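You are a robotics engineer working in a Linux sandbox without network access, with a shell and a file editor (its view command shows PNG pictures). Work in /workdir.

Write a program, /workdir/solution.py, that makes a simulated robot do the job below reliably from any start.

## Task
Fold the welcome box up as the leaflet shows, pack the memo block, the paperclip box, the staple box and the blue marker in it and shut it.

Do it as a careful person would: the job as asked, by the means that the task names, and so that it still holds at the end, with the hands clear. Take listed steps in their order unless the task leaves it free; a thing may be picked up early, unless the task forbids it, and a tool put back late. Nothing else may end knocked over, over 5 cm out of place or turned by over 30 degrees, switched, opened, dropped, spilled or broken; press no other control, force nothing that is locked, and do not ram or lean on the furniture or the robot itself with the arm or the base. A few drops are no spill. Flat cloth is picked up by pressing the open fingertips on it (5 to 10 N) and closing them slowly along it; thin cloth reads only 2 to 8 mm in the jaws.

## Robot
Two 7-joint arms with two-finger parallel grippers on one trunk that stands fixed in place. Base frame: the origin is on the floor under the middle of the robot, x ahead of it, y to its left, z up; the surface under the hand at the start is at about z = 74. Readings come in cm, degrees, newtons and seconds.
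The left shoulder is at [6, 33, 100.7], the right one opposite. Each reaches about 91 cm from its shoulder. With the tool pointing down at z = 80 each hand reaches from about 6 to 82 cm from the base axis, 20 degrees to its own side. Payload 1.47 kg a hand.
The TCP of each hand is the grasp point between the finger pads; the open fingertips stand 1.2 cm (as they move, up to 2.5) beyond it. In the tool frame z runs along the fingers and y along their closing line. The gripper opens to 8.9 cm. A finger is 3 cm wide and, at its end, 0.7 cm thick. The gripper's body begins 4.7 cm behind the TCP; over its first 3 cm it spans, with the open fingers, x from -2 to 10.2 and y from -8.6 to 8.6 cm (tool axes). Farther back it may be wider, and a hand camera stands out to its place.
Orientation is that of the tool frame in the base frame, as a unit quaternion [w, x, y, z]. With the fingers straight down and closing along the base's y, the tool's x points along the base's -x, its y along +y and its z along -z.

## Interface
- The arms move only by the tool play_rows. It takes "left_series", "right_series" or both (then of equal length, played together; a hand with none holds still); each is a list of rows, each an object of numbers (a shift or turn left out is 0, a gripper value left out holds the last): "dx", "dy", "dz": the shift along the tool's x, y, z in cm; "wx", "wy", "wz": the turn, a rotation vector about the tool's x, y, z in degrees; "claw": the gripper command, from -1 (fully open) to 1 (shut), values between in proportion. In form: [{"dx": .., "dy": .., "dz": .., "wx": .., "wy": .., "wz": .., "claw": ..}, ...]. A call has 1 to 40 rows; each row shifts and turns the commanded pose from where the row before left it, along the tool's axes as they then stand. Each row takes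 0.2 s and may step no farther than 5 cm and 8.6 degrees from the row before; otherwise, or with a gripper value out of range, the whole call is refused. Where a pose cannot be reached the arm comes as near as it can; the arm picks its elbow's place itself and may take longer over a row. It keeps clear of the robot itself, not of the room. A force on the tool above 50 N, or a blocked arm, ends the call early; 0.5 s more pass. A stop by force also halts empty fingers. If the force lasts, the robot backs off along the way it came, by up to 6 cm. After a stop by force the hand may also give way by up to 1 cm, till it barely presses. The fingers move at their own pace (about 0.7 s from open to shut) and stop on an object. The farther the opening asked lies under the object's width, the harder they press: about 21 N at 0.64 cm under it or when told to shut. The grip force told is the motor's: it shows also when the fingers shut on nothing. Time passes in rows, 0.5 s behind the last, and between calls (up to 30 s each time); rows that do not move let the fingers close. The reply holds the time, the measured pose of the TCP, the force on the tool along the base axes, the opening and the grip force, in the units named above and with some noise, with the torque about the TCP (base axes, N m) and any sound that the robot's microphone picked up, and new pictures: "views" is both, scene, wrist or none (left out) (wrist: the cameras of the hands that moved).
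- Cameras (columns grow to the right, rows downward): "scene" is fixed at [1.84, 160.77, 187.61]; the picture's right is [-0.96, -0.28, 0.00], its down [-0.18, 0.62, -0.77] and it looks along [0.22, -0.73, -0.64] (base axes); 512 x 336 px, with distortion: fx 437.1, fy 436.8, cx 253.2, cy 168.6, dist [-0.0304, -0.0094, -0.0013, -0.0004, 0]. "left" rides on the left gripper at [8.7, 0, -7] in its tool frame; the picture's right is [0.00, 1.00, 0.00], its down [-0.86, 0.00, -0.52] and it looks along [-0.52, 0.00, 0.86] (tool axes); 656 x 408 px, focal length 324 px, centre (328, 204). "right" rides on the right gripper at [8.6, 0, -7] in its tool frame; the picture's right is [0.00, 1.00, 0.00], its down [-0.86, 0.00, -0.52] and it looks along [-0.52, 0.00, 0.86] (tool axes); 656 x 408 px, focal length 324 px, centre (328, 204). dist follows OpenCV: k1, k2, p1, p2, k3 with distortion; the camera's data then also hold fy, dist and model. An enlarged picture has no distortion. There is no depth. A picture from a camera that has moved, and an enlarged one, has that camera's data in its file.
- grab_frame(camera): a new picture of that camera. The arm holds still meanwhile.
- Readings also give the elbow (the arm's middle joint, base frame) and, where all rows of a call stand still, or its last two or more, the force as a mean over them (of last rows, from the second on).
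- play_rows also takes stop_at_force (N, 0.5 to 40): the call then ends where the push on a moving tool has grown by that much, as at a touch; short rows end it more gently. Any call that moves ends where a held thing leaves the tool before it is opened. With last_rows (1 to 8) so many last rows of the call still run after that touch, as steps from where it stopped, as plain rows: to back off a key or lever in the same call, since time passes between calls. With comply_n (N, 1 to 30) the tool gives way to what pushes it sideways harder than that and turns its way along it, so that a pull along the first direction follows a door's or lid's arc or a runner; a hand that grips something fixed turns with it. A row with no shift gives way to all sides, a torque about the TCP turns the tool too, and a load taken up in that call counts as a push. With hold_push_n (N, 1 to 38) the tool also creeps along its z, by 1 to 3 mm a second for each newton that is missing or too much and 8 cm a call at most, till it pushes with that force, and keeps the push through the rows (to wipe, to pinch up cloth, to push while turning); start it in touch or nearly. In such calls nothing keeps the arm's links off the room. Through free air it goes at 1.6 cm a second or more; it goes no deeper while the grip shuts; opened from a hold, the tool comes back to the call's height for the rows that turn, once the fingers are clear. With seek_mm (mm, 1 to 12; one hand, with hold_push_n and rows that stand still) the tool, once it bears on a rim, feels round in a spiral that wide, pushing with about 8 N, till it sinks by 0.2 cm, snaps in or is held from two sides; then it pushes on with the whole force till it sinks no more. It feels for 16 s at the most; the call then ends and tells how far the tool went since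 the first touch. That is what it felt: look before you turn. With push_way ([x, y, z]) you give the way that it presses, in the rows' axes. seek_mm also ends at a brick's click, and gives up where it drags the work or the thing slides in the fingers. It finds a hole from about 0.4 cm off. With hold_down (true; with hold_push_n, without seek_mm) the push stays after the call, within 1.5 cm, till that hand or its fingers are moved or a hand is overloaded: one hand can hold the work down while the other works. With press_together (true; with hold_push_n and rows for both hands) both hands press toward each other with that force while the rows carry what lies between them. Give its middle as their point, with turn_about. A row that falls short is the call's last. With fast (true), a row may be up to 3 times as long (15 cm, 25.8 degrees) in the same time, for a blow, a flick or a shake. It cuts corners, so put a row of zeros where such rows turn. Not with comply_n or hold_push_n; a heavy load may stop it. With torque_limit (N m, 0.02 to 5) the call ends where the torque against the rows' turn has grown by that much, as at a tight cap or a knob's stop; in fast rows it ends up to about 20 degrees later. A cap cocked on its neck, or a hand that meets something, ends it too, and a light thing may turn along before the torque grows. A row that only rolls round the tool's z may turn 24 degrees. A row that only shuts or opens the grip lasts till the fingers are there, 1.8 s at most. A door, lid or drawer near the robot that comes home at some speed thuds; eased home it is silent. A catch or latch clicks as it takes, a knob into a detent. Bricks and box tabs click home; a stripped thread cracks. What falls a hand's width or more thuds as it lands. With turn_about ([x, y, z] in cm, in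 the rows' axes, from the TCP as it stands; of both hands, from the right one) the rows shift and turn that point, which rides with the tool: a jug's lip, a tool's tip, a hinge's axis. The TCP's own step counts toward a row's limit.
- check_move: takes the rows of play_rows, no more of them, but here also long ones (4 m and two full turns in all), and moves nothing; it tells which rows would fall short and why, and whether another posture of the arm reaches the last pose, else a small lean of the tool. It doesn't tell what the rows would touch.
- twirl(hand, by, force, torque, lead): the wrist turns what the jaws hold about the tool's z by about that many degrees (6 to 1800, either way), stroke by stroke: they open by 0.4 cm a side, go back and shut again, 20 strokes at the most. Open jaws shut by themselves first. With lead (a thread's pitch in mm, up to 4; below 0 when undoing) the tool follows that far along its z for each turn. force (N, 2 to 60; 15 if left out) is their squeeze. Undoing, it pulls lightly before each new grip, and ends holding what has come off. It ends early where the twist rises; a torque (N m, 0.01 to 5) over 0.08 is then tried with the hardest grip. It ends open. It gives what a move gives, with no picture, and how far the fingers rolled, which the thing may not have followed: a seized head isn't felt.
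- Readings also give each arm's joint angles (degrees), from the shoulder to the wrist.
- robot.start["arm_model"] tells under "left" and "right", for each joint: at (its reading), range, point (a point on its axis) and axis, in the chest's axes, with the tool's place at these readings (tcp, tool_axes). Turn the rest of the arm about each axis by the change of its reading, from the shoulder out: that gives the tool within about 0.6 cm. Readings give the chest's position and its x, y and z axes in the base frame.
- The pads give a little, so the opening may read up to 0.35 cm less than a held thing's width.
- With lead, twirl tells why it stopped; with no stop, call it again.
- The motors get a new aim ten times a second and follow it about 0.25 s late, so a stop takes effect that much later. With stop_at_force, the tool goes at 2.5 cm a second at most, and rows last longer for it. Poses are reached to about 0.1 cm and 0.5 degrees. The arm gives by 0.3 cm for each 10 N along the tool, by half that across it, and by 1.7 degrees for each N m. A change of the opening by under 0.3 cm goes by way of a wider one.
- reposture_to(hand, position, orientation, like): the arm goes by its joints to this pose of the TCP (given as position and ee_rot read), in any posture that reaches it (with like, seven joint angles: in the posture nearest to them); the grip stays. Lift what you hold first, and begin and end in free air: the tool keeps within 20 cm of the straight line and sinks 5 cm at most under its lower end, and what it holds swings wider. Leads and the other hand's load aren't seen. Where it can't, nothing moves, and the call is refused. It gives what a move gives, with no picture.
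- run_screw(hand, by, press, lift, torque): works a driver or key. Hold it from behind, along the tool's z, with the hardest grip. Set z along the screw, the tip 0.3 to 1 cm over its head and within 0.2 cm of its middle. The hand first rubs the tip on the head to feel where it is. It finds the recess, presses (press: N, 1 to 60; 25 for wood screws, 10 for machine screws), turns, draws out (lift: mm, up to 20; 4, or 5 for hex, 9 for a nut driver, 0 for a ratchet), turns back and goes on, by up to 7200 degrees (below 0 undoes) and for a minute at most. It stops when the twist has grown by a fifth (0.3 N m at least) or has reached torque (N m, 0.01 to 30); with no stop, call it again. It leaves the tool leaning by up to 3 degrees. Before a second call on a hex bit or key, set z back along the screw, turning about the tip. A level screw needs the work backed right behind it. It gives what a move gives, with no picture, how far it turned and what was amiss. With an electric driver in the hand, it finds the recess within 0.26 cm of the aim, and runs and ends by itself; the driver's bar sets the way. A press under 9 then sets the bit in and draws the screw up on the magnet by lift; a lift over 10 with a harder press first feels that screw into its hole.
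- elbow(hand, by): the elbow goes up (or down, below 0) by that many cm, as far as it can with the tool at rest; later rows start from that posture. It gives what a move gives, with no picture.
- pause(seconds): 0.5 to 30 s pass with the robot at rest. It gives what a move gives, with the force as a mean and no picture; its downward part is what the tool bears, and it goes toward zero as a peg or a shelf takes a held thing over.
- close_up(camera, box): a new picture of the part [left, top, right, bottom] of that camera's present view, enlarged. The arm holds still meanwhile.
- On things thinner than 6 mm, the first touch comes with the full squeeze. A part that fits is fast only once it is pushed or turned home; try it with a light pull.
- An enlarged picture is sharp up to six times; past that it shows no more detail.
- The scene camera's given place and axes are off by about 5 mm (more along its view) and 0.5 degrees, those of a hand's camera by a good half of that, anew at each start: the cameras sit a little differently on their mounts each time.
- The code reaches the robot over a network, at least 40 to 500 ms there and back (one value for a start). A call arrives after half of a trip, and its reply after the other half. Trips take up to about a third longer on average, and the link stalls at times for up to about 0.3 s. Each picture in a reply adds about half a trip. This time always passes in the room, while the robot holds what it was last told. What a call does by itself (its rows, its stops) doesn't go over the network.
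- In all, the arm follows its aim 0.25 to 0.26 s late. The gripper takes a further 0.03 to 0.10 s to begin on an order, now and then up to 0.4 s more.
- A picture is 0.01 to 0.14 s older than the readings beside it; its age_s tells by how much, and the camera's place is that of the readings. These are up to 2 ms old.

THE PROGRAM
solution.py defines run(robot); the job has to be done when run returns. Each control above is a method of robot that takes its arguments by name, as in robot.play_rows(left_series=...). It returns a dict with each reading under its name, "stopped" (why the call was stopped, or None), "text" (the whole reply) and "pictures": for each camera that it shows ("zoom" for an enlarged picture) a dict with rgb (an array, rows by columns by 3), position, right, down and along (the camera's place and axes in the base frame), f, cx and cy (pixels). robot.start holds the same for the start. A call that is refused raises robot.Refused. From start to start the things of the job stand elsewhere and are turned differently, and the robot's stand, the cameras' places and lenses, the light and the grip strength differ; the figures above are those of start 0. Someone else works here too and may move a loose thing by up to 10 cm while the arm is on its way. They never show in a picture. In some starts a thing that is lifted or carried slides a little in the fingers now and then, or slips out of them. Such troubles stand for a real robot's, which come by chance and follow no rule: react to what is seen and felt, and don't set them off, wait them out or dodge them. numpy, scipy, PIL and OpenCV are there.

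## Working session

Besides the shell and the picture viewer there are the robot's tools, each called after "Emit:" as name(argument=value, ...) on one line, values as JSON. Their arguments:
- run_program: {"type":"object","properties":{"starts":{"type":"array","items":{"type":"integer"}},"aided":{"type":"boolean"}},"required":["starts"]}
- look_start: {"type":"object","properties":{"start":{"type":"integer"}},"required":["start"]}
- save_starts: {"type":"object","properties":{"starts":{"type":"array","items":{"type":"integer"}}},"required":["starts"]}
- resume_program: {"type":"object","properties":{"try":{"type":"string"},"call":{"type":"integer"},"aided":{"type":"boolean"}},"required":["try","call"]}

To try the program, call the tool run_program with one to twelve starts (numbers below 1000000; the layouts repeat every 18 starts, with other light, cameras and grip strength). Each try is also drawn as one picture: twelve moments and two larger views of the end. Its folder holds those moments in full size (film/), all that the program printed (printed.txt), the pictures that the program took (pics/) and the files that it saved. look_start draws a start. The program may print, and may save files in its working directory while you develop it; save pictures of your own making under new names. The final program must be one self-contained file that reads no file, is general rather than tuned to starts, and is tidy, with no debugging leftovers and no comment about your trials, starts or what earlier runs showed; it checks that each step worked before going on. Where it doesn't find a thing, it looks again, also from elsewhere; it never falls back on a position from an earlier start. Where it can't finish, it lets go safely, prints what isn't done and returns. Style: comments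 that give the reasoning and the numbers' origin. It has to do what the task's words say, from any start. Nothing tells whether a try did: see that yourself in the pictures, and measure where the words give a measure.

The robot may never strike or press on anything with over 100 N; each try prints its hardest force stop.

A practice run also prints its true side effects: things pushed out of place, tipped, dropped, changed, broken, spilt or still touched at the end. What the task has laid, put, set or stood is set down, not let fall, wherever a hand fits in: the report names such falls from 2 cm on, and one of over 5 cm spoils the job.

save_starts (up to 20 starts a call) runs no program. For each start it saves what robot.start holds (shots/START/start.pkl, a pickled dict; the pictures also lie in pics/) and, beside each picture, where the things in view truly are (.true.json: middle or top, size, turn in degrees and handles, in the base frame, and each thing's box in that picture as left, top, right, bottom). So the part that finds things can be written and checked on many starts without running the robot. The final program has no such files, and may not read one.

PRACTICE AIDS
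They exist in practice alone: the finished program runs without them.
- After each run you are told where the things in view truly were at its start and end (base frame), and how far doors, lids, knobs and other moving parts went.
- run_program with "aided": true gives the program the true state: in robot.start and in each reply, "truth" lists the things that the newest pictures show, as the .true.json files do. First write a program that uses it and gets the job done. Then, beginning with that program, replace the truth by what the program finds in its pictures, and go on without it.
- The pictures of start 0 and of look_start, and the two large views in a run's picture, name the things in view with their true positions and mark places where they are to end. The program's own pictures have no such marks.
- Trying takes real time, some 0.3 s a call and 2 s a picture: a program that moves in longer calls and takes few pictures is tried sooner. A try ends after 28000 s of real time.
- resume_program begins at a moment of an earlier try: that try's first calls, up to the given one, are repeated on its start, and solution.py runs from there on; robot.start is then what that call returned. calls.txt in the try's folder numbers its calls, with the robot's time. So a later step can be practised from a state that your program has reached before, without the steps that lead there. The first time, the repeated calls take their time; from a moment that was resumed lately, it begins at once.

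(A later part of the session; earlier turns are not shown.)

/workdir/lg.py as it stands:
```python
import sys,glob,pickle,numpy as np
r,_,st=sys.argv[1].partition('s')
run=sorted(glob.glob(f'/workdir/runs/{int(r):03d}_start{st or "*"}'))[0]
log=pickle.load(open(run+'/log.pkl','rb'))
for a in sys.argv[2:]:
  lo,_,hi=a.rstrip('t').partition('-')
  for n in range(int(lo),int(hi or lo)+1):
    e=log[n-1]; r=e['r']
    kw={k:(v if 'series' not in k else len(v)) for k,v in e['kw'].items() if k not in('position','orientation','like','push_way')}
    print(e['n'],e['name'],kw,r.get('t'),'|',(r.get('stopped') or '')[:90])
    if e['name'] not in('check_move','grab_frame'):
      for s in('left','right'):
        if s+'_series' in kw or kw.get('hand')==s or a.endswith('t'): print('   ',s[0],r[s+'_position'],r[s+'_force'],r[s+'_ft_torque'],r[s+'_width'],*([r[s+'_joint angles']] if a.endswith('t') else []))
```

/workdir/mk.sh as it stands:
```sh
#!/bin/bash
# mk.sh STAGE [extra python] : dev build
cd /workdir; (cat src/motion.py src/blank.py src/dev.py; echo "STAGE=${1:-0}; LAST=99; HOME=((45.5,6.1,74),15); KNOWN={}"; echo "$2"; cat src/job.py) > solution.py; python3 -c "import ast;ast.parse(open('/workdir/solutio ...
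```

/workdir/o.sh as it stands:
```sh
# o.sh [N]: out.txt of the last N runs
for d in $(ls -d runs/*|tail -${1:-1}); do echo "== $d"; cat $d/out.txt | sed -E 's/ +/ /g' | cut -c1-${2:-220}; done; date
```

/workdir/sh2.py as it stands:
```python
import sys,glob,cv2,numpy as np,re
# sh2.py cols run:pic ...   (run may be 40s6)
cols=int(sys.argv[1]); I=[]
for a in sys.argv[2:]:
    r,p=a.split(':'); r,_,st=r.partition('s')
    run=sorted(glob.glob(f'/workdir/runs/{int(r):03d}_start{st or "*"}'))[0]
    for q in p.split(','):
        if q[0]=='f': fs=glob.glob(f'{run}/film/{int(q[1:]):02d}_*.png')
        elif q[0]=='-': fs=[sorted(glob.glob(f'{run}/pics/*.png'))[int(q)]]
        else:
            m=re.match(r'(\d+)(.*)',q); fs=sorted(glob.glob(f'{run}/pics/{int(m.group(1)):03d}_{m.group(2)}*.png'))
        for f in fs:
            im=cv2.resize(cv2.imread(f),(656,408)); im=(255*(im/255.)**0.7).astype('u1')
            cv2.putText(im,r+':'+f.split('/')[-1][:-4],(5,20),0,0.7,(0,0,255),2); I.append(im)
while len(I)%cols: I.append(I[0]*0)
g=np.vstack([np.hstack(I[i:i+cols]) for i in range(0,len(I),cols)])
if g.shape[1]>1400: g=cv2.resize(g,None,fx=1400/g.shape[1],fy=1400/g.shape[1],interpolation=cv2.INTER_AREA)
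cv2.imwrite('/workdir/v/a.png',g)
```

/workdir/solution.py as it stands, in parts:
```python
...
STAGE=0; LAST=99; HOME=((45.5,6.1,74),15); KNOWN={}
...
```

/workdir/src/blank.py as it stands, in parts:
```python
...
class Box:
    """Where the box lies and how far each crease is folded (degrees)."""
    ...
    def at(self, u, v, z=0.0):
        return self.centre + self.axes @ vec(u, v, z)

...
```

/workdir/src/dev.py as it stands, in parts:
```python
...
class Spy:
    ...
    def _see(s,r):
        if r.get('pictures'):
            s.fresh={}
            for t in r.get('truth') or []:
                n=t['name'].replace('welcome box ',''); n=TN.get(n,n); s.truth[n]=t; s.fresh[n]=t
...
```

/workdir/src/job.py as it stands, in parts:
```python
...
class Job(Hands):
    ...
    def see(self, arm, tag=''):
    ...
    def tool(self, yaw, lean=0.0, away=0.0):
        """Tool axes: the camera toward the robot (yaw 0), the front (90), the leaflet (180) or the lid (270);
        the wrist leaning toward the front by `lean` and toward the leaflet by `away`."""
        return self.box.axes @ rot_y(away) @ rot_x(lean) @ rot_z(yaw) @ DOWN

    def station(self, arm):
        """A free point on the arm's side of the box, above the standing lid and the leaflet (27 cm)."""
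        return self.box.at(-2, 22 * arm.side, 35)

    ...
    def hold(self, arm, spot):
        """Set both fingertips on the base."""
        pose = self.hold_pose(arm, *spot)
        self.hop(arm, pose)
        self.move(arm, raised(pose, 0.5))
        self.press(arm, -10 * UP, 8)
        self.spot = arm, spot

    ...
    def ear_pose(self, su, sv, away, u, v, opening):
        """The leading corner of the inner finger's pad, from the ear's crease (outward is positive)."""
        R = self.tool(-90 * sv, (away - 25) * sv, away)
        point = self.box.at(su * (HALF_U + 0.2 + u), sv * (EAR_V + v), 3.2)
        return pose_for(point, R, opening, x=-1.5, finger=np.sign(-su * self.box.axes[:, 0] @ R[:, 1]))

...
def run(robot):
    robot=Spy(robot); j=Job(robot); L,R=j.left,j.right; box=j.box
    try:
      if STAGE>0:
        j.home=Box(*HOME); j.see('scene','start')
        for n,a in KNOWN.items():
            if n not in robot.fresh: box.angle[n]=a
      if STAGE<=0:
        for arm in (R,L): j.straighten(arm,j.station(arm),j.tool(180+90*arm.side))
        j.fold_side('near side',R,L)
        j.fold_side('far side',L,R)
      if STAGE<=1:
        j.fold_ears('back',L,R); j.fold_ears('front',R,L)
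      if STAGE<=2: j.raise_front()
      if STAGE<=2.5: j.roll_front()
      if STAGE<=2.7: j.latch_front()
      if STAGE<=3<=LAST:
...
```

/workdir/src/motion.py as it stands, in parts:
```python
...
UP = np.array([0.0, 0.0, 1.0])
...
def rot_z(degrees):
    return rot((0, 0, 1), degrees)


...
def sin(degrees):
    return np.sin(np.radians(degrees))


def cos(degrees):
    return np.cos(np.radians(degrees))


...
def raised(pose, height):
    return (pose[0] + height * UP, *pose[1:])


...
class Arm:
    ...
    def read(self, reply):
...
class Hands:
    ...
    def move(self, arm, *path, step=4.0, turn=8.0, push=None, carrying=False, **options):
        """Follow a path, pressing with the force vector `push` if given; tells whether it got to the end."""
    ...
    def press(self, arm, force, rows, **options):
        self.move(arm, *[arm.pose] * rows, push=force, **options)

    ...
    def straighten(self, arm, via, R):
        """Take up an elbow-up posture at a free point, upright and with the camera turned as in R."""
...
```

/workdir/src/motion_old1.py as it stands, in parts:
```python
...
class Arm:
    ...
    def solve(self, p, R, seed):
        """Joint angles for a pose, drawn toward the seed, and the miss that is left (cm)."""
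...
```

```bash
cd /workdir && cat > kin.py <<'E'
import pickle,numpy as np
from scipy.spatial.transform import Rotation as Ro
np.set_printoptions(suppress=True,precision=1,linewidth=200)
S=pickle.load(open('/workdir/shots/0/start.pkl','rb'))
def rod(a,t):
    K=np.array([[0,-a[2],a[1]],[a[2],0,-a[0]],[-a[1],a[0],0]]); return np.eye(3)+np.sin(t)*K+(1-np.cos(t))*K@K
class K:
    def __init__(s,n):
        m=S['arm_model'][n]; s.q0=np.array(m['at']); s.P=np.array(m['point'])+[0,0,100.7]; s.A=np.array(m['axis']); s.A/=np.linalg.norm(s.A,axis=1)[:,None]
        s.tcp=np.array(m['tcp'])+[0,0,100.7]; s.T=np.array(m['tool_axes']).T; s.lim=np.array(m['range'])
    def fk(s,q):
        R=np.eye(3); t=np.zeros(3); P=[];A=[]
        for i in range(7):
            P.append(R@s.P[i]+t); A.append(R@s.A[i])
            r=rod(s.A[i],np.radians(q[i]-s.q0[i])); t=t+R@(s.P[i]-r@s.P[i]); R=R@r
        return R@s.tcp+t,R@s.T,np.array(P),np.array(A)
    def jac(s,q):
        p,R,P,A=s.fk(q); return p,R,np.vstack([np.cross(A,p-P).T,A.T*20]),P
    def ik(s,q,p1,R1,null=None,it=8):
        q=np.array(q,float)
        for _ in range(it):
            p,R,J,P=s.jac(q); e=np.r_[p1-p,20*Ro.from_matrix(R1@R.T).as_rotvec()]
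            if np.linalg.norm(e)<0.01: break
            free=np.ones(7)
            for _ in range(3):
                Jf=J*free; d=np.degrees(Jf.T@np.linalg.solve(Jf@Jf.T+0.3*np.eye(6),e))
                bad=((q+d>s.lim[:,1])&(d>0))|((q+d<s.lim[:,0])&(d<0))
                if not bad.any(): break
                free[bad]=0
            q=np.clip(q+d*min(1,15/max(1e-9,abs(d).max())),s.lim[:,0],s.lim[:,1])
        return q,np.linalg.norm(e)
    def swivel(s,q):
        p,R,P,A=s.fk(q); a=P[4]-P[0]; a/=np.linalg.norm(a); e=P[3]-P[0]; up=np.array([0,0,1.])-a*a[2]; up/=np.linalg.norm(up)
        return np.degrees(np.arctan2(e@np.cross(up,a),e@up))   # + is to the left
ARM={n:K(n) for n in('left','right')}
E
cat > t1.py <<'E'
from kin import *
import sys
log=pickle.load(open(sys.argv[1]+'/log.pkl','rb'))
prev=None
for e in log:
    r=e['r']
    if 'left_joint angles' not in r: continue
    if prev is not None and e['name']=='play_rows':
      for n in ARM:
        rows=e['kw'].get(n+'_series')
        if not rows or r['stopped']: continue
        k=ARM[n]; q=np.array(prev[n+'_joint angles']); q1=np.array(r[n+'_joint angles'])
        if abs(q1-q).max()<25: continue
        p,R,_,_=k.fk(q); s0=k.swivel(q)
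        for w in rows:
            p=p+R@[w['dx'],w['dy'],w['dz']]; R=R@Ro.from_rotvec(np.radians([w['wx'],w['wy'],w['wz']])).as_matrix(); q,err=k.ik(q,p,R)
        print(e['n'],n[0],len(rows),q1,'sw %.0f -> real %.0f model %.0f'%(s0,k.swivel(q1),k.swivel(q)))
    prev=r
E
python3 t1.py runs/049_start13 | head -70
```

```text
7 l 13 [ 40.2  -1.8  -4.1 145.3  44.6  23.7  98.8] sw -1 -> real 0 model 0
8 l 3 [ 38.8  13.9   0.3 140.7  71.7  16.2  72.9] sw 0 -> real 0 model -0
14 r 22 [ 37.8 -18.3  15.6 157.6   7.6  40.4  29.7] sw 1 -> real 5 model 5
20 r 14 [ 29.6  -6.4  20.5 164.2 -41.4  11.9  78. ] sw -0 -> real 2 model 2
21 r 15 [ 36.8   5.3   7.3 144.8  -0.6  29.7  32.8] sw 2 -> real -1 model -1
28 l 10 [ 20.  -45.5  -8.5 140.2  17.   72.3 112.3] sw 0 -> real 12 model 13
31 r 29 [ 29.9  -9.1  12.8 149.8  26.9  34.5  97.8] sw 3 -> real 2 model 2
46 l 40 [ 96.8 -60.6 -35.1 129.5 -31.6 102.6 -79.5] sw 11 -> real 67 model 68
47 l 12 [ 148.   -57.5 -101.1  106.3  -60.8   72.   -95.4] sw 67 -> real 57 model 54
61 l 10 [103.  -64.  -36.  128.  -33.6 107.3 -93.3] sw 57 -> real 75 model 72
68 r 9 [ 27.5   4.2  10.4 147.4  28.4  31.7  64.1] sw 0 -> real -1 model -1
79 l 20 [  89.   -96.4  -80.   156.3  -89.2   75.6 -165.7] sw 74 -> real 97 model 116
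88 l 6 [ 122.9  -78.6  -47.   128.4  -64.7   92.  -150. ] sw 95 -> real 94 model 95
91 l 12 [ 16.2 -48.7  58.2 166.1  67.2  42.3 149. ] sw -37 -> real -43 model -42
93 l 17 [ 20.3   3.2  44.8 159.   39.8  -1.9 154.7] sw -43 -> real 2 model -17
101 r 11 [10.3  9.2 -2.1 86.8 19.5 94.9 59.2] sw -3 -> real 0 model 1
104 l 19 [  1.7   2.7  29.6 140.    9.2  23.9 152. ] sw -11 -> real 1 model 1
112 l 3 [  0.6 -12.7  43.2 154.2  50.9  21.4 112.8] sw 1 -> real -9 model -9
118 r 12 [ 17.4  27.6   5.5 100.7  27.2  56.1  72.1] sw 0 -> real -3 model -2
128 r 17 [ 16.4 -21.    5.6 159.2  36.8  49.   61.2] sw -3 -> real 2 model 2
140 r 19 [ 14.4   4.2   8.  134.2  -0.9  41.6  84. ] sw 1 -> real -1 model -1
146 r 15 [  9.7   8.8  10.2 133.2  22.7  41.7  67.9] sw 0 -> real -2 model -2
153 r 23 [ 13.7   1.8   1.6 130.4  19.1  51.7 -21. ] sw 0 -> real -0 model -0
155 r 13 [  5.2  18.5   8.1 128.1  55.3  61.  -51. ] sw -1 -> real -3 model -2
159 r 11 [ 23.   12.   10.5 134.2  34.8  35.3 -19.6] sw -3 -> real -2 model -2
161 r 12 [ 35.7  14.1   3.7 132.9   5.9  32.2  10.1] sw -2 -> real -1 model -1
175 l 10 [ -3.5 -64.2   4.5 146.   24.2  88.  114.2] sw 6 -> real -14 model -13
179 l 22 [ 23.4 -72.6 -85.7 146.7 -11.7  81.8  -9.4] sw -14 -> real 73 model 73
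185 r 7 [ 39.1  13.7   1.2 138.   -0.1  27.7  26.8] sw -2 -> real -0 model -0
192 r 28 [ 33.7   8.3  10.3 132.9  44.9  33.   82.4] sw -0 -> real -2 model -1
198 l 14 [ 25.4 -70.9 -62.5 167.2 -15.1  61.6  11.4] sw 71 -> real 66 model 67
200 l 13 [ 43.6 -49.1 -24.3 153.1  -6.6  63.3  42. ] sw 66 -> real 28 model 29
202 l 13 [ 50.5  -9.2  -7.3 120.   -7.5  79.8  59.4] sw 28 -> real 1 model 2
205 l 10 [ 33.2 -65.1 -40.7 163.9  -7.6  60.2  25.5] sw 1 -> real 52 model 52
212 l 34 [ -5.1  22.6 -30.2 108.4  43.3 101.6 133.6] sw 60 -> real -11 model -13
216 l 26 [ 15.7 -37.9 -25.6 168.9  33.2  32.5  41.3] sw -9 -> real 17 model 17
218 l 12 [  8.6 -11.7 -20.1 143.7  34.   58.8  88.4] sw 17 -> real 4 model 4
222 l 12 [  1.   29.7 -26.3 111.4  44.7  99.5 131.1] sw 6 -> real -13 model -12
230 l 10 [  2.7 -22.7 -21.8 131.3  37.7 111.  162.6] sw -14 -> real 11 model 12
234 r 3 [ 37.5  -7.9  15.  149.1  26.7  31.9 106.5] sw -2 -> real 2 model 2
237 r 10 [ 53.1   9.6   7.1 146.   15.   10.  151.2] sw -1 -> real -1 model -1
242 r 3 [ 44.4   8.1   7.1 136.8  46.3  13.3 113.7] sw 0 -> real -1 model -1
243 r 2 [ 35.5  22.3  19.6 131.8  73.    3.1  86.2] sw -1 -> real -7 model -7
249 l 40 [ -1.6 -19.5 -37.1 143.8  40.5  84.7 -54.6] sw 11 -> real 13 model 13
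254 l 26 [ -7.    2.4  -6.2 130.5  25.5  80.4  77.9] sw 3 -> real -0 model -0
256 l 12 [ -7.2 -19.9 -12.6 152.6  32.   65.4  20.8] sw -0 -> real 5 model 5
260 l 12 [  5.  -11.9 -50.3 161.9  52.1  66.8 -80.6] sw 6 -> real 9 model 10
276 l 19 [ -4.7  33.8 -33.5  92.1  46.5 111.8 -63.2] sw 11 -> real -18 model -21
280 l 33 [ 42.9  17.3  -4.1 130.4 -60.7  84.2  59.7] sw -16 -> real -1 model -1
283 l 14 [ 29.1  -9.1 -16.9 138.7 -28.   52.1  14.2] sw -1 -> real 3 model 3
289 r 8 [ 16.6 -52.8   1.1 146.   27.3  70.4 119. ] sw 0 -> real 2 model -1
292 r 40 [ 18.5   3.5 -18.6 116.7   1.9  58.8 -84.8] sw 2 -> real 1 model 1
299 r 14 [ 53.3  13.3  -4.3 122.8   1.2  43.6 -26. ] sw 5 -> real 1 model 1
306 r 35 [ 33.7  36.2 -44.7  98.   29.2  58.   62.4] sw 1 -> real 25 model 25
312 r 24 [ 72.9  10.5 -19.2 128.2   5.3  41.9  66. ] sw 25 -> real 4 model 4
319 r 29 [ 20.2  29.  -18.8 100.5  11.2  52.7 -92. ] sw 2 -> real 9 model 10
325 r 25 [ 75.3  20.2 -33.5 117.8  15.5  46.4  48.5] sw 9 -> real 11 model 12
332 r 23 [ 46.1  -5.6 -46.9 141.1  -6.   43.3  89.9] sw 10 -> real -4 model -4
338 r 23 [ 76.7  26.5 -27.7 106.3  15.7  50.8  57.5] sw -2 -> real 12 model 12
346 r 28 [ 88.5 -13.  -46.7 156.5  42.7  10.1 105.7] sw 11 -> real -10 model -11
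347 r 1 [131.9  -4.6 -85.  151.5  79.7   9.   74.5] sw -10 -> real -5 model -2
353 l 20 [ -6.1  51.  -46.   81.2  66.1 142.7 -65.2] sw 4 -> real -34 model -35
356 l 14 [ 30.5  28.1 -57.8 118.4  61.2 111.3 -65.6] sw -35 -> real -24 model -25
360 l 18 [ 83.1   7.4 -72.5 140.5  52.9  54.  -43. ] sw -29 -> real -7 model -7
369 r 20 [ 68.1   4.8 -20.6 114.1   0.2  65.8  63.5] sw -14 -> real 2 model 2
372 r 20 [ 66.3  -5.3 -21.6 143.2  19.2  24.9  43.4] sw 2 -> real -2 model -2
379 r 5 [ 74.6  -3.8 -28.1 148.5  69.   14.3  -3.8] sw -2 -> real -2 model -2
388 r 10 [ 71.2   0.3 -28.2 144.7  16.   26.   43.9] sw 0 -> real 0 model 0
394 l 5 [ 90.  -13.8 -65.2 142.3   0.6  41.2   9.7] sw -5 -> real 13 model 14
402 l 8 [ 70.3 -36.7 -50.9 116.2 -14.7  86.5  10.5] sw 13 -> real 41 model 41
```

```bash
cd /workdir && cat >> kin.py <<'E'
def skel(k,q):
    p,R,P,A=k.fk(q)
    d=P[4]-P[3]; f=P[4]-A[4]*(d@A[4])
    return dict(base=(P[0]-[0,0,27],P[0]),upper=(P[0],P[2]),elbow=(P[3],f),fore=(f,P[4]),wrist=(P[4],p-24.7*R[:,2]),hand=(p-24.7*R[:,2],p-5*R[:,2]),cam=(p+R@[3,0,-12],p+R@[8.7,0,-7]),
       grip=(p+R@[0,-5,-5],p+R@[0,5,-5]))
T=np.linspace(0,1,12)[:,None]
def gaps(a,b):
    return sorted((np.linalg.norm((x0+T*(x1-x0))[:,None]-(y0+T*(y1-y0))[None],axis=2).min(),m,n) for m,(x0,x1) in a.items() for n,(y0,y1) in b.items())
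E
cat > t2.py <<'E'
from kin import *
import glob,re,collections
ok=collections.defaultdict(lambda:(99,''))
for f in sorted(glob.glob('runs/*/log.pkl')):
  log=pickle.load(open(f,'rb')); prev=None
  for e in log:
    r=e['r']
    m=re.search(r"(left|right) hand[^\n]*?\(row (\d+): the arm would meet (the other arm|the robot's body|[^;]*); short by ([\d.]+) cm and ([\d.]+)",r['text']) or re.search(r"(left|right)[^\n]*?\(row (\d+): the arm would meet ([^;]*); short by ([\d.]+) cm and ([\d.]+)",r['text'])
    if m and prev is not None:
        n=[a for a in ARM if a+'_series' in e['kw']][0]; o='left' if n=='right' else 'right'
        k=ARM[n]; q=np.array(prev[n+'_joint angles']); p,R,_,_=k.fk(q)
        for w in e['kw'][n+'_series'][:int(m.group(2))]:
            d=np.array([w.get(a,0) for a in('dx','dy','dz')]); v=np.radians([w.get(a,0) for a in('wx','wy','wz')]); N=int(max(np.linalg.norm(d)/3,np.linalg.norm(v)/.12))+1
            for i in range(1,N+1): q,err=k.ik(q,p+R@d*i/N,R@Ro.from_rotvec(v*i/N).as_matrix())
            p=p+R@d; R=R@Ro.from_rotvec(v).as_matrix()
        s=skel(k,q)
        g=gaps(s,skel(ARM[o],prev[o+'_joint angles'])) if 'other' in m.group(3) else gaps({a:s[a] for a in('fore','wrist','hand','cam','grip')},{a:s[a] for a in('base','upper')})
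        print(f[5:-8],e['n'],n[0],m.group(3)[-9:],m.group(4),m.group(5),[(round(a,1),b,c) for a,b,c in g[:2]],q.round(), k.fk(q)[2][3].round() if 'other' not in m.group(3) else '')
    if 'left_joint angles' in r:
        prev=r
        if f>'runs/03' and e['name']=='play_rows':
          for d,a,b in gaps(skel(ARM['left'],r['left_joint angles']),skel(ARM['right'],r['right_joint angles']))[:4]:
            key=tuple(sorted((a,b)))
            if d<ok[key][0]: ok[key]=(round(d,1),f[5:-8]+':'+str(e['n']))
for k,v in sorted(ok.items(),key=lambda t:t[1])[:16]: print(k,v)
E
time python3 t2.py 2>&1 | sed 's/np.float64//g'
```

```text
Traceback (most recent call last):
  File "/workdir/t2.py", line 7, in <module>
    r=e['r']
      ~^^^^^
KeyError: 'r'
real	0m0.430s
user	0m0.503s
sys	0m0.069s
```

```bash
cd /workdir && sed -i "s/    r=e\['r'\]/    if 'r' not in e or 'kw' not in e: break\n    r=e['r']/" t2.py && time python3 t2.py 2>&1 | sed 's/np.float64//g' | cut -c1-200 | awk '!seen[$1 $3 $4 $5]++ || $1 ~ /^\(/' | head -70
```

```text
008_start6 42 l other arm 0.6 0.0 [((6.2), 'grip', 'hand'), ((6.3), 'grip', 'grip')] [ 18.  18.  19. 131. -21.  30. 160.] 
012_start6 12 l ot's body 0.3 4.0 [((12.4), 'fore', 'upper'), ((28.9), 'fore', 'base')] [153.  52. -76. 145.  13.  25. 175.] [-13.  17. 118.]
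021_start6 13 l ot's body 3.5 0.0 [((12.8), 'fore', 'base'), ((12.8), 'fore', 'upper')] [ -32. -101.   65.  180.   89.  107.   78.] [-16.  14.  97.]
040_start6 49 l other arm 0.5 1.0 [((5.8), 'grip', 'hand'), ((5.8), 'fore', 'fore')] [-91. -94.  59.  96.  58. 123. 175.] 
042_start6 71 l ot's body 0.0 36.0 [((11.9), 'fore', 'upper'), ((15.5), 'grip', 'upper')] [-143.  -71.   64.  133.   49.  175.  172.] [ 30.  20. 112.]
043_start6 20 l ot's body 0.0 41.0 [((10.5), 'fore', 'upper'), ((20.1), 'grip', 'upper')] [  29.   76. -114.  107.   63.  178.  175.] [ 33.  24. 110.]
046_start6 98 l ot's body 0.0 33.0 [((10.1), 'fore', 'upper'), ((22.2), 'grip', 'upper')] [ 164. -104.   -1.  100.  -67.  172. -174.] [35. 41. 99.]
049_start0 67 r other arm 1.0 1.0 [((11.2), 'grip', 'base'), ((16.0), 'hand', 'base')] [ 77.  47.  -2.  81.  14.  39. 141.] 
049_start13 247 l ot's body 0.0 39.0 [((10.8), 'fore', 'upper'), ((20.9), 'grip', 'upper')] [  42.   70. -111.  112.   60.  170.  174.] [ 29.  19. 113.]
049_start17 176 l ot's body 0.0 16.0 [((8.7), 'fore', 'upper'), ((21.6), 'grip', 'upper')] [  -1.   81. -130.   81.   81.  178.  175.] [ 34.  38. 109.]
049_start8 13 r other arm 0.5 6.0 [((11.6), 'hand', 'upper'), ((11.6), 'wrist', 'upper')] [ 79.  39.   1.  95. -21.  51. 113.] 
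049_start8 14 r ot's body 0.0 11.0 [((10.2), 'fore', 'upper'), ((28.5), 'cam', 'upper')] [-69. -85.  41. 102.  70. 135. 175.] [ -1.  -5. 107.]
('fore', 'fore') ((4.4), '040_start6:52')
('grip', 'grip') ((5.9), '049_start15:3')
('grip', 'hand') ((6.1), '040_start6:52')
('grip', 'wrist') ((6.1), '040_start6:52')
('cam', 'grip') ((6.8), '031_start6:97')
('cam', 'hand') ((6.8), '031_start6:97')
('fore', 'wrist') ((8.9), '040_start6:52')
('cam', 'cam') ((10.0), '031_start6:95')
('fore', 'grip') ((10.2), '038_start6:177')
('base', 'grip') ((11.5), '049_start0:67')
('hand', 'hand') ((11.6), '049_start17:158')
('fore', 'hand') ((12.2), '031_start6:28')
('hand', 'wrist') ((12.6), '049_start15:3')
('cam', 'fore') ((14.3), '042_start6:41')
('cam', 'wrist') ((14.8), '049_start0:26')
('base', 'hand') ((16.2), '049_start0:67')
real	0m4.381s
user	0m3.429s
sys	0m0.707s
```

```bash
cd /workdir && python3 lg.py 49s15 80-87t | grep -v '^    r' | cut -c1-170; python3 lg.py 49s17 155-168 | cut -c1-170; grep -n "latched\|pressed\|pinched\|rolled\|over" runs/049_start1[37]/out.txt | cut -c1-200; python3 sh2.py 2 49s15:81,88 49s17:165,168
```

```text
80 play_rows {'left_series': 22} 180.6 | 
    l [65.55, 39.08, 85.95] [-0.2, 0.4, 0.9] [0.02, -0.02, 0.02] 0.0 [16.8, 43.6, -43.9, 85.4, 53.7, 78.5, 51.5]
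81 grab_frame {'camera': 'left'} None | 
82 play_rows {'left_series': 17} 185.7 | 
    l [62.86, 32.2, 78.21] [-0.4, 0.0, 0.2] [-0.02, 0.01, -0.02] 7.02 [24.8, 43.5, -40.2, 98.4, 58.6, 66.0, 49.3]
83 play_rows {'left_series': 7} 187.8 | 
    l [61.42, 31.42, 78.92] [-0.6, 0.5, 0.4] [0.02, 0.03, 0.0] 1.76 [27.4, 39.9, -40.9, 103.2, 58.2, 63.8, 48.8]
84 pause {'seconds': 2} 190.5 | 
    l [61.42, 31.42, 78.91] [-1.2, 0.7, 0.7] [0.02, -0.02, -0.01] 1.76 [27.4, 39.9, -40.9, 103.2, 58.2, 63.8, 48.8]
85 play_rows {'left_series': 2} 192.0 | 
    l [61.42, 31.38, 78.9] [0.2, -0.2, 0.4] [0.0, 0.0, 0.0] 7.04 [27.5, 39.9, -40.9, 103.3, 58.3, 63.7, 48.9]
86 play_rows {'left_series': 8} 194.2 | 
    l [59.6, 31.06, 78.29] [-0.1, -0.9, 0.8] [-0.01, 0.02, -0.01] 7.04 [29.6, 38.2, -41.9, 107.7, 59.2, 62.3, 47.1]
87 play_rows {'left_series': 2} 195.5 | 
    l [59.52, 31.05, 85.28] [-0.1, -0.3, 0.9] [0.01, -0.04, -0.02] 7.04 [32.3, 30.1, -45.7, 107.4, 51.7, 66.4, 53.5]
155 grab_frame {'camera': 'right'} None | 
156 play_rows {'right_series': 12} 349.7 | 
    r [43.98, 25.57, 79.34] [-3.4, -3.5, 12.2] [-0.05, 0.09, 0.02] 2.65
157 grab_frame {'camera': 'right'} None | 
158 play_rows {'right_series': 8} 352.5 | 
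    r [43.97, 26.01, 76.81] [0.6, -0.3, 4.0] [-0.02, -0.01, -0.06] 3.2
159 play_rows {'right_series': 15} 356.3 | 
    r [43.82, 24.92, 76.88] [2.0, 1.6, 3.8] [0.06, -0.04, -0.11] 1.13
160 play_rows {'right_series': 2} 357.7 | 
    r [43.81, 24.86, 76.85] [0.4, -0.5, 3.5] [-0.04, -0.05, -0.23] 0.91
161 grab_frame {'camera': 'right'} None | 
162 play_rows {'right_series': 2} 359.4 | 
    r [43.76, 24.83, 76.74] [0.8, -1.1, 3.2] [0.0, -0.04, -0.08] 2.5
163 play_rows {'right_series': 7} 362.4 | 
    r [43.84, 24.96, 82.23] [0.3, 0.1, 0.4] [-0.01, -0.01, 0.0] 0.0
164 play_rows {'right_series': 12, 'hold_push_n': 36.0} 365.6 | 
    r [43.98, 25.38, 81.71] [-9.7, -13.6, 36.3] [-0.39, 0.26, 0.03] 0.0
165 grab_frame {'camera': 'right'} None | 
166 play_rows {'right_series': 6} 368.4 | 
    r [43.73, 25.25, 76.87] [1.6, 8.5, 16.1] [-0.23, 0.03, -0.05] 3.72
167 play_rows {'right_series': 2} 374.4 | 
    r [43.74, 25.25, 76.88] [1.7, 9.2, 19.0] [-0.45, 0.2, -0.12] 3.62
168 grab_frame {'camera': 'right'} None | 
runs/049_start13/out.txt:37:158 over WT=28 IW=10 FW=91 NFE=93 FFE=93 NBE=92 FBE=93 NS=83 FS=87 box[37.1, 3.8, 74.1],24.0,0 r [ -0.12 -10.14   7.51] F[ 1. -3.  3.]
runs/049_start13/out.txt:38:160 over WT=77 IW=13 FW=91 FFE=97 NFE=98 NBE=92 NS=87 FBE=93 FS=87 box[37.1, 3.8, 74.1],24.0,0 r [ 0.06 -8.39  6.46] F[-0. -1.  5.]
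runs/049_start13/out.txt:39:162 rolled WT=97 IW=47 FW=90 FFE=92 NFE=92 NBE=92 NS=91 FBE=93 FS=91 box[37.1, 3.8, 74.1],24.0,0 r [ 0.05 -7.99  4.81] F[0. 0. 3.]
runs/049_start13/out.txt:40:166 latched 0.95 False IW=108 FW=90 WT=72 NFE=90 FFE=90 NBE=92 NS=90 FBE=93 FS=91 box[37.1, 3.8, 74.1],24.0,0 r [-0.03 -8.87  2.96] F[-3.  1.  1.]
runs/049_start13/out.txt:42:170 pressed True WT=93 FW=90 IW=86 FFE=90 NFE=90 NBE=92 NS=90 FBE=93 FS=91 box[37.1, 3.8, 74.1],24.0,0 r [ 0.12 -8.76  7.74] F[-12.  -2.  29.]
runs/049_start13/out.txt:43:173 pinched 0.97 FW=90 IW=87 WT=93 NFE=90 FFE=90 NBE=92 FBE=93 NS=90 FS=91 box[37.2, 3.8, 74.1],24.0,0 r [-0.38 -8.85  2.8 ] F[-0.  3.  6.]
runs/049_start17/out.txt:36:153 over WT=27 IW=12 FW=91 NFE=92 FFE=92 NBE=92 NS=90 FBE=91 FS=86 box[44.9, 33.7, 74.1],-7.0,0 r [ -0.23 -10.32   7.34] F[-1. -3.  1.]
runs/049_start17/out.txt:37:155 over WT=74 IW=12 FW=91 NFE=93 FFE=96 NBE=92 NS=90 FBE=91 FS=87 box[44.9, 33.7, 74.1],-7.0,0 r [-0.09 -8.38  6.74] F[-0. -2.  4.]
runs/049_start17/out.txt:38:157 rolled WT=98 IW=43 FW=91 FFE=92 NFE=92 NBE=92 NS=90 FBE=91 FS=90 box[44.9, 33.7, 74.1],-7.0,0 r [ 0.08 -8.18  5.34] F[-3. -4. 12.]
runs/049_start17/out.txt:39:161 latched 0.91 False IW=109 FW=90 WT=71 FFE=90 NFE=90 NBE=92 NS=90 FBE=91 FS=90 box[44.9, 33.6, 74.1],-7.0,0 r [-0.02 -8.81  2.85] F[ 1. -0.  4.]
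runs/049_start17/out.txt:41:165 pressed True WT=94 IW=85 FW=91 FFE=91 NFE=91 NBE=92 NS=90 FBE=91 FS=90 box[44.9, 33.6, 74.1],-7.0,0 r [ 0.09 -8.27  7.71] F[ -7. -12.  27.]
runs/049_start17/out.txt:42:168 pinched 3.62 IW=84 FW=90 WT=95 NFE=90 FFE=90 NBE=92 NS=90 FBE=91 FS=90 box[44.9, 33.6, 74.1],-7.0,0 r [-0.13 -8.43  2.88] F[ 0. 10. 17.]Traceback (most recent call last):
  File "/workdir/sh2.py", line 16, in <module>
    g=np.vstack([np.hstack(I[i:i+cols]) for i in range(0,len(I),cols)])
    return _nx.concatenate(arrs, 0, dtype=dtype, casting=casting)
           ~~~~~~~~~~~~~~~^^^^^^^^^^^^^^^^^^^^^^^^^^^^^^^^^^^^^^^
ValueError: need at least one array to concatenate
```

View /workdir/v/a.png

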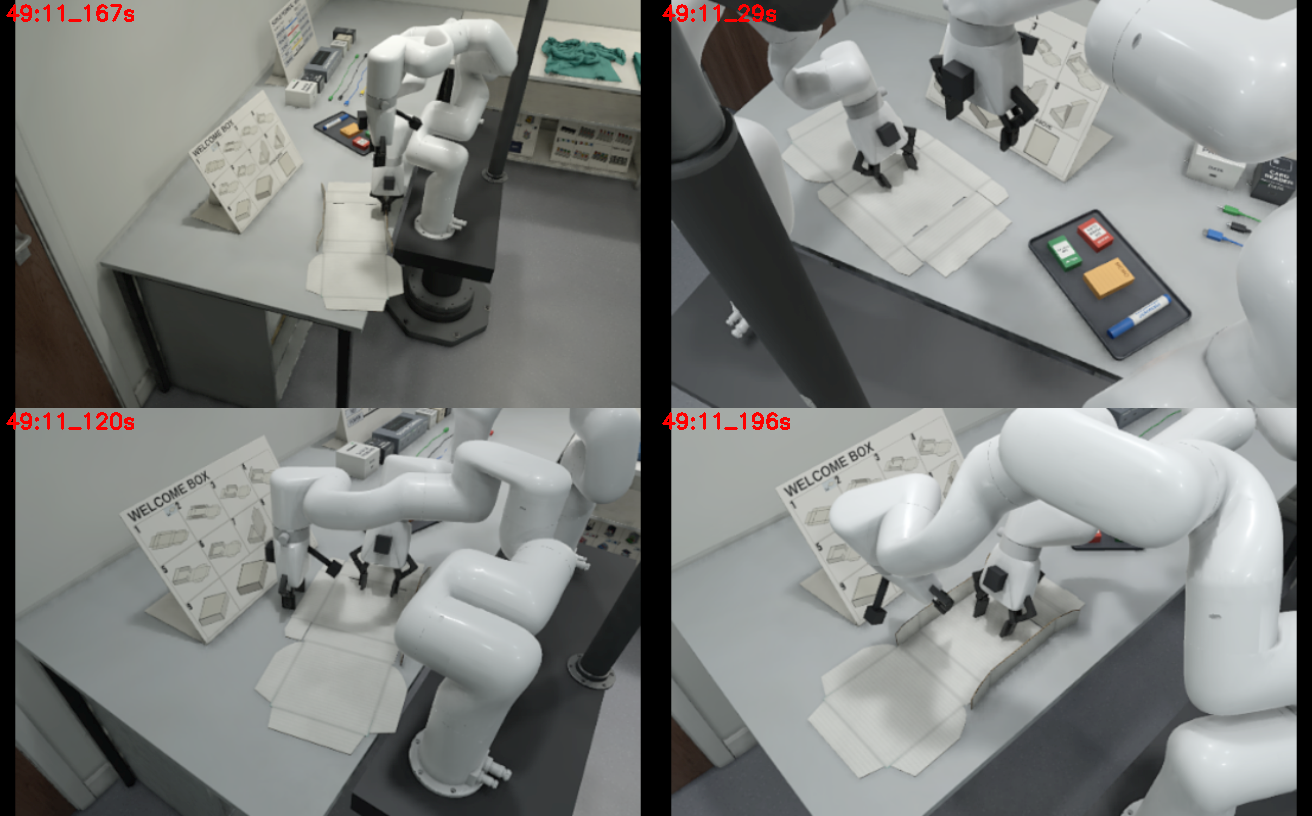

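```bash
cd /workdir && ls runs/049_start15/pics | head -30 | tr '\n' ' '; ls runs/049_start17/pics | tr '\n' ' '; cat > sh2.py <<'E'
import sys,glob,cv2,numpy as np,re,pickle
# sh2.py cols run:pic ...   (run may be 40s6); pic = log number, fN film, -k
cols=int(sys.argv[1]); I=[]
for a in sys.argv[2:]:
    r,p=a.split(':'); r,_,st=r.partition('s')
    run=sorted(glob.glob(f'/workdir/runs/{int(r):03d}_start{st or "*"}'))[0]; log=None
    for q in p.split(','):
        if q[0]=='f': ims=[(f.split('/')[-1][:-4],cv2.imread(f)) for f in glob.glob(f'{run}/film/{int(q[1:]):02d}_*.png')]
        else:
            log=log or pickle.load(open(run+'/log.pkl','rb'))
            e=[e for e in log if e['r'].get('pictures')][int(q)] if q[0]=='-' else log[int(q)-1]
            ims=[(f"{e['n']}{k}",np.ascontiguousarray(v['rgb'][...,::-1])) for k,v in e['r']['pictures'].items()]
        for n,im in ims:
            im=cv2.resize(im,(656,408)); im=(255*(im/255.)**0.7).astype('u1')
            cv2.putText(im,r+':'+n,(5,20),0,0.7,(0,0,255),2); I.append(im)
while len(I)%cols: I.append(I[0]*0)
g=np.vstack([np.hstack(I[i:i+cols]) for i in range(0,len(I),cols)])
if g.shape[1]>1400: g=cv2.resize(g,None,fx=1400/g.shape[1],fy=1400/g.shape[1],interpolation=cv2.INTER_AREA)
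cv2.imwrite('/workdir/v/a.png',g)
E
python3 sh2.py 2 49s15:81,88 49s17:165,168
```

```text
000_left.json 000_left.png 000_right.json 000_right.png 000_scene.json 000_scene.png 020_right.json 020_right.png 037_right.json 037_right.png 050_right.json 050_right.png 063_left.json 063_left.png 079_left.json 079_left.png 091_right.json 091_right.png 103_left.json 103_left.png 111_left.json 111_left.png 000_left.json 000_left.png 000_right.json 000_right.png 000_scene.json 000_scene.png 023_right.json 023_right.png 040_right.json 040_right.png 054_right.json 054_right.png 070_left.json 070_left.png 086_left.json 086_left.png 100_left.json 100_left.png 108_left.json 108_left.png 111_left.json 111_left.png 119_left.json 119_left.png 131_left.json 131_left.png 142_right.json 142_right.png 150_right.json 150_right.png 153_right.json 153_right.png 161_right.json 161_right.png 167_right.json 167_right.png 177_right.json 177_right.png 184_right.json 184_right.png 186_right.json 186_right.png 188_right.json 188_right.png 190_right.json 190_right.png 195_right.json 195_right.png 199_right.json 199_right.png 203_right.json 203_right.png 207_right.json 207_right.png 
```

View /workdir/v/a.png

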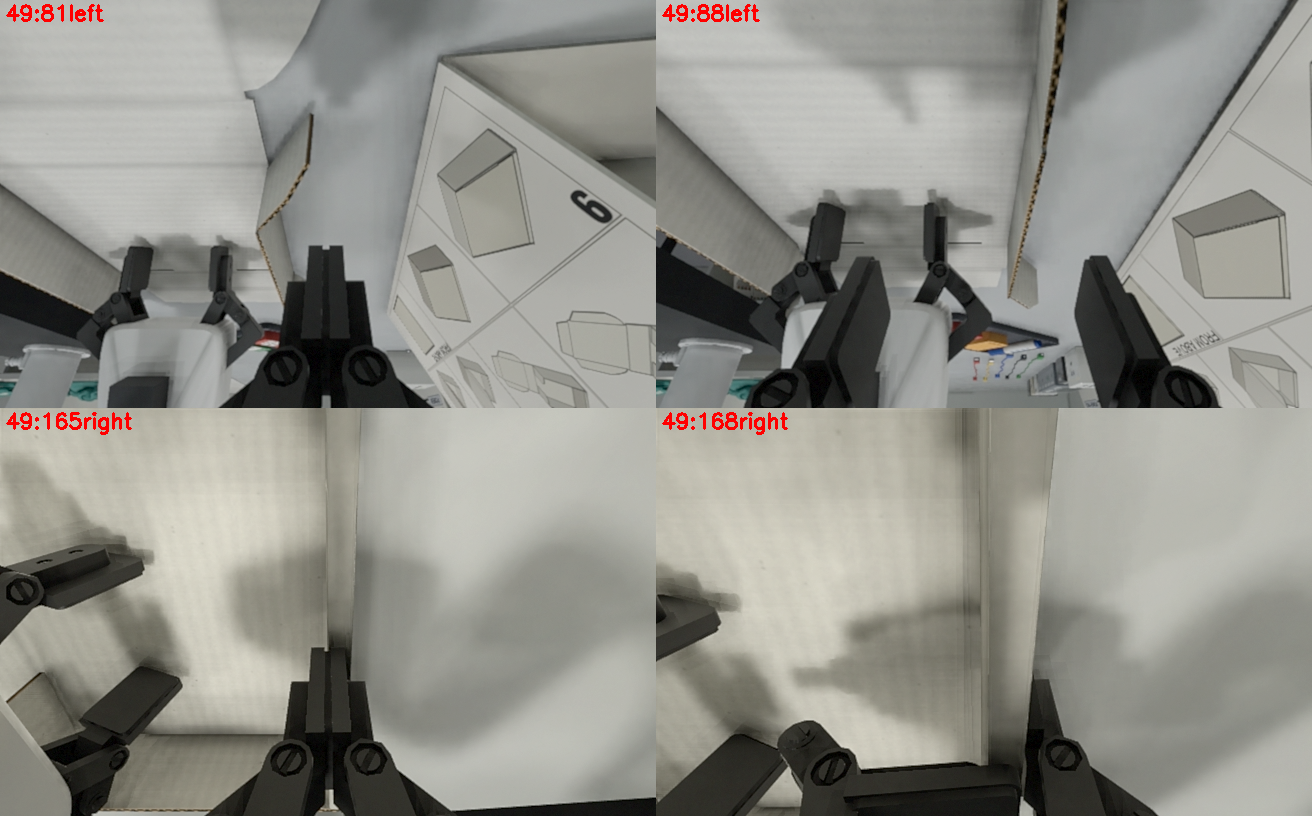

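```bash
cd /workdir && cp src/job.py src/job_old2.py && python3 - <<'E'
s=open('src/job.py').read()
s=s.replace("""      if STAGE<=0:
        for arm""","""      if STAGE==-1:
        for arm in (R,L): j.straighten(arm,j.station(arm),j.tool(180+90*arm.side))
        j.hold(L,(1,6)); j.see(L,'held')
        for f,(u,v,t) in ((8,(3,-3,0)),(8,(0,0,15)),(14,(-3,3,-15)),(14,(0,0,-10)),(5,(2,-4,10))):
            place=Box(box.at(u,v),box.yaw+t); turn=rot_z(t); j.press(L,-f*UP,5)
            j.move(L,(place.centre+turn@(L.p-box.centre),turn@L.R,L.opening),step=0.7,turn=2.5,push=-f*UP)
            P('meant',f,place.centre,place.yaw); j.see(L,'slid')
        return
      if STAGE==1.5:
        name='far back ear'; arm=L; su=sv=1; wide=7
        corner=lambda *at: j.ear_pose(su,sv,0,*at)
        def pose(angle, opening):
            thick = np.interp(angle, (60, 90), (0.9, 0))
            return corner(-4.0 * sin(angle) + 0.15 * cos(angle) + thick, 4.0 * cos(angle) + 0.15 * sin(angle), opening)
        j.move(arm, raised(corner(4.0, 3.5, 0.0), 4), corner(4.0, 3.5, 0.0)); j.see(L,'down')
        for a in range(0,141,20):
            j.move(arm,*[pose(b, np.interp(b, (0, 50), (0, wide))) for b in (max(a-10,0),a)]); j.see(L,a)
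        return
      if STAGE<=0:
        for arm""")
open('src/job.py','w').write(s)
E
./mk.sh -1
```

```text
(no output)
```

Emit:
run_program(starts=[8], aided=true)

```text
start 8: the program ran to its end; ended at 39 s after 26 calls; force stops 0; side effects: pack is still touched; picture: runs/050_start8/film.png
truly, at the start (base frame, cm): welcome box middle [38.3, 21.5, 74.1], turned -20.0 degrees; memo block middle [34.6, -21.5, 75.3], turned -128.0 degrees; welcome box inside top [38.3, 21.6, 74.3], turned -20.0 degrees; paperclip box middle [42.9, -16.4, 75.4], turned 148.0 degrees; staple box middle [36.4, -12.4, 75.3], turned 141.0 degrees; blue marker middle [29.8, -28.8, 75.3], turned 57.0 degrees; welcome box right side middle [49.8, 17.3, 74.1], turned to 0.0 degrees (shut 90.0, open 0.0); welcome box right front ear middle [45.8, 6.3, 74.1], turned to -0.0 degrees (shut 90.0, open 0.0); welcome box front wall middle [34.3, 10.4, 74.1], turned to -0.0 degrees (shut 90.0, open 0.0); welcome box wall top middle [33.3, 7.7, 74.1], turned to -0.0 degrees (shut 90.0, open 0.0); welcome box leaflet middle [69.7, 10.9, 87.3], turned -107.0 degrees; welcome box inner wall middle [32.3, 5.1, 74.1], turned to -0.0 degrees (shut 90.0, open 0.0); stationery tray middle [34.8, -21.1, 74.7], turned 144.0 degrees; blue marker cap middle [25.8, -26.2, 75.3], turned 57.0 degrees; welcome box right back ear middle [53.7, 28.3, 74.1], turned to 0.0 degrees (shut 90.0, open 0.0); welcome box back wall middle [42.2, 32.5, 74.1], turned to -0.0 degrees (shut 90.0, open 0.0)
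truly, at the end (base frame, cm): welcome box middle [38.1, 18.5, 74.1], turned -20.0 degrees; memo block middle [34.6, -21.5, 75.3], turned -128.0 degrees; welcome box inside top [38.1, 18.6, 74.3], turned -20.0 degrees; paperclip box middle [42.9, -16.4, 75.4], turned 148.0 degrees; staple box middle [36.4, -12.4, 75.3], turned 141.0 degrees; blue marker middle [29.8, -28.8, 75.3], turned 57.0 degrees; welcome box back wall middle [42.0, 29.5, 74.1], turned to 0.0 degrees (shut 90.0, open 0.0); welcome box right side middle [49.6, 14.3, 74.2], turned to 0.2 degrees (shut 90.0, open 0.0); welcome box right back ear middle [53.5, 25.3, 74.2], turned to 0.4 degrees (shut 90.0, open 0.0); welcome box left side middle [26.6, 22.6, 74.2], turned to 0.3 degrees (shut 90.0, open 0.0); welcome box left back ear middle [30.5, 33.6, 74.2], turned to 0.2 degrees (shut 90.0, open 0.0); welcome box front wall middle [34.1, 7.4, 74.1], turned to 0.0 degrees (shut 90.0, open 0.0); welcome box lid middle [45.8, 40.0, 74.1], turned to -0.0 degrees (shut 90.0, open 0.0); welcome box wall top middle [33.1, 4.7, 74.2], turned to -0.0 degrees (shut 90.0, open 0.0); welcome box right front ear middle [45.6, 3.3, 74.2], turned to -0.0 degrees (shut 90.0, open 0.0); welcome box right lid wing middle [56.4, 36.6, 74.2], turned to 0.1 degrees (shut 90.0, open 0.0)
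truly, parts that move: welcome box right side turns from 90 (shut) to 0 (open) degrees: 0 at the start, 0 to 0.2 on the way, 0.2 at the end; welcome box right front ear turns from 90 (shut) to 0 (open) degrees: -0 at the start, -0 to -0 on the way, -0 at the end; welcome box front wall turns from 90 (shut) to 0 (open) degrees: -0 at the start, -0 to 0.2 on the way, 0 at the end; welcome box wall top turns from 90 (shut) to 0 (open) degrees: -0 at the start, -0 to -0 on the way, -0 at the end; welcome box inner wall turns from 90 (shut) to 0 (open) degrees: -0 at the start, -0 to -0 on the way, -0 at the end; welcome box right back ear turns from 90 (shut) to 0 (open) degrees: 0 at the start, 0 to 0.4 on the way, 0.4 at the end; welcome box back wall turns from 90 (shut) to 0 (open) degrees: -0 at the start, -0 to 0.1 on the way, 0 at the end; welcome box left side turns from 90 (shut) to 0 (open) degrees: 0 at the start, 0 to 0.3 on the way, 0.3 at the end
```

```bash
cd /workdir && sh o.sh; ./mk.sh 1.5
```

```text
== runs/050_start8
10 held box[38.3, 21.5, 74.1],-20.0,0 l [0.99 5.51 2.66] F[-2. -1. 8.]
meant 8 [40.09 17.65 74. ] -20.0
13 slid box[39.1, 18.9, 74.1],-20.0,0 l [2.3 4.83 2.67] F[-2. 4. 9.]
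meant 8 [39.1 18.9 74. ] -5.0
16 slid box[38.9, 19.2, 74.1],-19.0,0 l [1.6 4.81 2.68] F[ 2. -1. 8.]
meant 14 [37.04 23.01 74. ] -34.0
19 slid box[38.2, 20.9, 74.1],-21.0,0 l [0.89 5.74 2.62] F[ 2. -5. 14.]
meant 14 [38.2 20.9 74. ] -31.0
22 slid box[38.3, 20.9, 74.1],-21.0,0 l [1.22 5.53 2.58] F[-7. -3. 18.]
 ! 24 stopped in row 4 (left hand): the held thing left the tool; the commanded pose is now the measured one
meant 5 [38.73 16.45 74. ] -11.0
26 slid box[38.1, 18.5, 74.1],-20.0,0 l [1.84 4.24 2.69] F[-0. 3. 7.]
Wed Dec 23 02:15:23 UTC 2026
```

Emit:
resume_program(try="runs/049_start15", call=81, aided=true)

```text
start 15: the program ran to its end; ended at 194 s after 19 calls; force stops 0; side effects: pack is still touched; pack right back ear is still touched; picture: runs/051_start15/film.png
truly, at the start (base frame, cm): welcome box middle [56.7, 21.8, 74.1], turned 1.0 degrees; memo block middle [61.3, -23.2, 75.3], turned -45.0 degrees; welcome box inside top [56.7, 22.0, 74.3], turned 1.0 degrees; paperclip box middle [57.4, -14.2, 75.4], turned -129.0 degrees; staple box middle [52.5, -20.1, 75.3], turned -136.0 degrees; blue marker middle [68.0, -28.9, 75.3], turned 139.0 degrees; welcome box left front ear middle [44.8, 9.7, 74.1], turned to -0.0 degrees (shut 90.0, open 0.0); welcome box front wall middle [57.0, 10.1, 74.1], turned to -0.0 degrees (shut 90.0, open 0.0); welcome box wall top middle [57.1, 7.2, 74.1], turned to -0.0 degrees (shut 90.0, open 0.0); welcome box inner wall middle [57.2, 4.3, 74.1], turned to -0.0 degrees (shut 90.0, open 0.0); welcome box left side middle [44.5, 21.5, 74.1], turned to 0.0 degrees (shut 90.0, open 0.0); stationery tray middle [61.0, -22.8, 74.7], turned -133.0 degrees; blue marker cap middle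 [64.8, -32.5, 75.3], turned 139.0 degrees; welcome box right front ear middle [69.2, 10.3, 74.1], turned to -0.0 degrees (shut 90.0, open 0.0); welcome box left back ear middle [44.3, 33.2, 74.1], turned to 0.0 degrees (shut 90.0, open 0.0); welcome box right side middle [69.0, 22.1, 74.1], turned to 0.0 degrees (shut 90.0, open 0.0)
truly, at the end (base frame, cm): welcome box middle [52.7, 23.5, 74.1], turned 1.0 degrees; welcome box inside top [52.7, 23.7, 74.3], turned 1.0 degrees; blue marker middle [68.0, -28.9, 75.3], turned 139.0 degrees; welcome box right back ear middle [61.3, 35.2, 76.6], turned to 11.8 degrees (shut 90.0, open 0.0); welcome box right side middle [62.0, 23.6, 76.7], turned to 98.5 degrees (shut 90.0, open 0.0); welcome box front wall middle [52.8, 11.8, 74.2], turned to 0.5 degrees (shut 90.0, open 0.0); welcome box left side middle [42.9, 23.4, 76.7], turned to 87.6 degrees (shut 90.0, open 0.0); welcome box back wall middle [52.6, 35.2, 74.1], turned to 0.0 degrees (shut 90.0, open 0.0); welcome box wall top middle [52.9, 8.9, 74.2], turned to -0.0 degrees (shut 90.0, open 0.0); welcome box left front ear middle [42.4, 11.7, 76.7], turned to -13.1 degrees (shut 90.0, open 0.0); welcome box right front ear middle [63.6, 12.3, 76.9], turned to -32.4 degrees (shut 90.0, open 0.0); welcome box inner wall middle [52.9, 6.1, 74.2], turned to -0.0 degrees (shut 90.0, open 0.0); welcome box right lid wing middle [63.6, 46.9, 74.2], turned to 0.1 degrees (shut 90.0, open 0.0); welcome box left back ear middle [42.2, 35.0, 76.7], turned to -13.2 degrees (shut 90.0, open 0.0); welcome box lid middle [52.4, 46.4, 74.1], turned to -0.0 degrees (shut 90.0, open 0.0); welcome box leaflet middle [82.9, 21.5, 87.3], turned -83.0 degrees
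truly, parts that move: welcome box left front ear turns from 90 (shut) to 0 (open) degrees: -0 at the start, -27.9 to -0 on the way, -13.1 at the end; welcome box front wall turns from 90 (shut) to 0 (open) degrees: -0 at the start, -0 to 0.5 on the way, 0.5 at the end; welcome box wall top turns from 90 (shut) to 0 (open) degrees: -0 at the start, -0 to -0 on the way, -0 at the end; welcome box inner wall turns from 90 (shut) to 0 (open) degrees: -0 at the start, -0 to -0 on the way, -0 at the end; welcome box left side turns from 90 (shut) to 0 (open) degrees: 0 at the start, 0 to 146.8 on the way, 87.6 at the end; welcome box right front ear turns from 90 (shut) to 0 (open) degrees: -0 at the start, -60.8 to 0.2 on the way, -32.4 at the end; welcome box left back ear turns from 90 (shut) to 0 (open) degrees: 0 at the start, -27.9 to 0.1 on the way, -13.2 at the end; welcome box right side turns from 90 (shut) to 0 (open) degrees: 0 at the start, 0 to 155.4 on the way, 98.5 at the end
```

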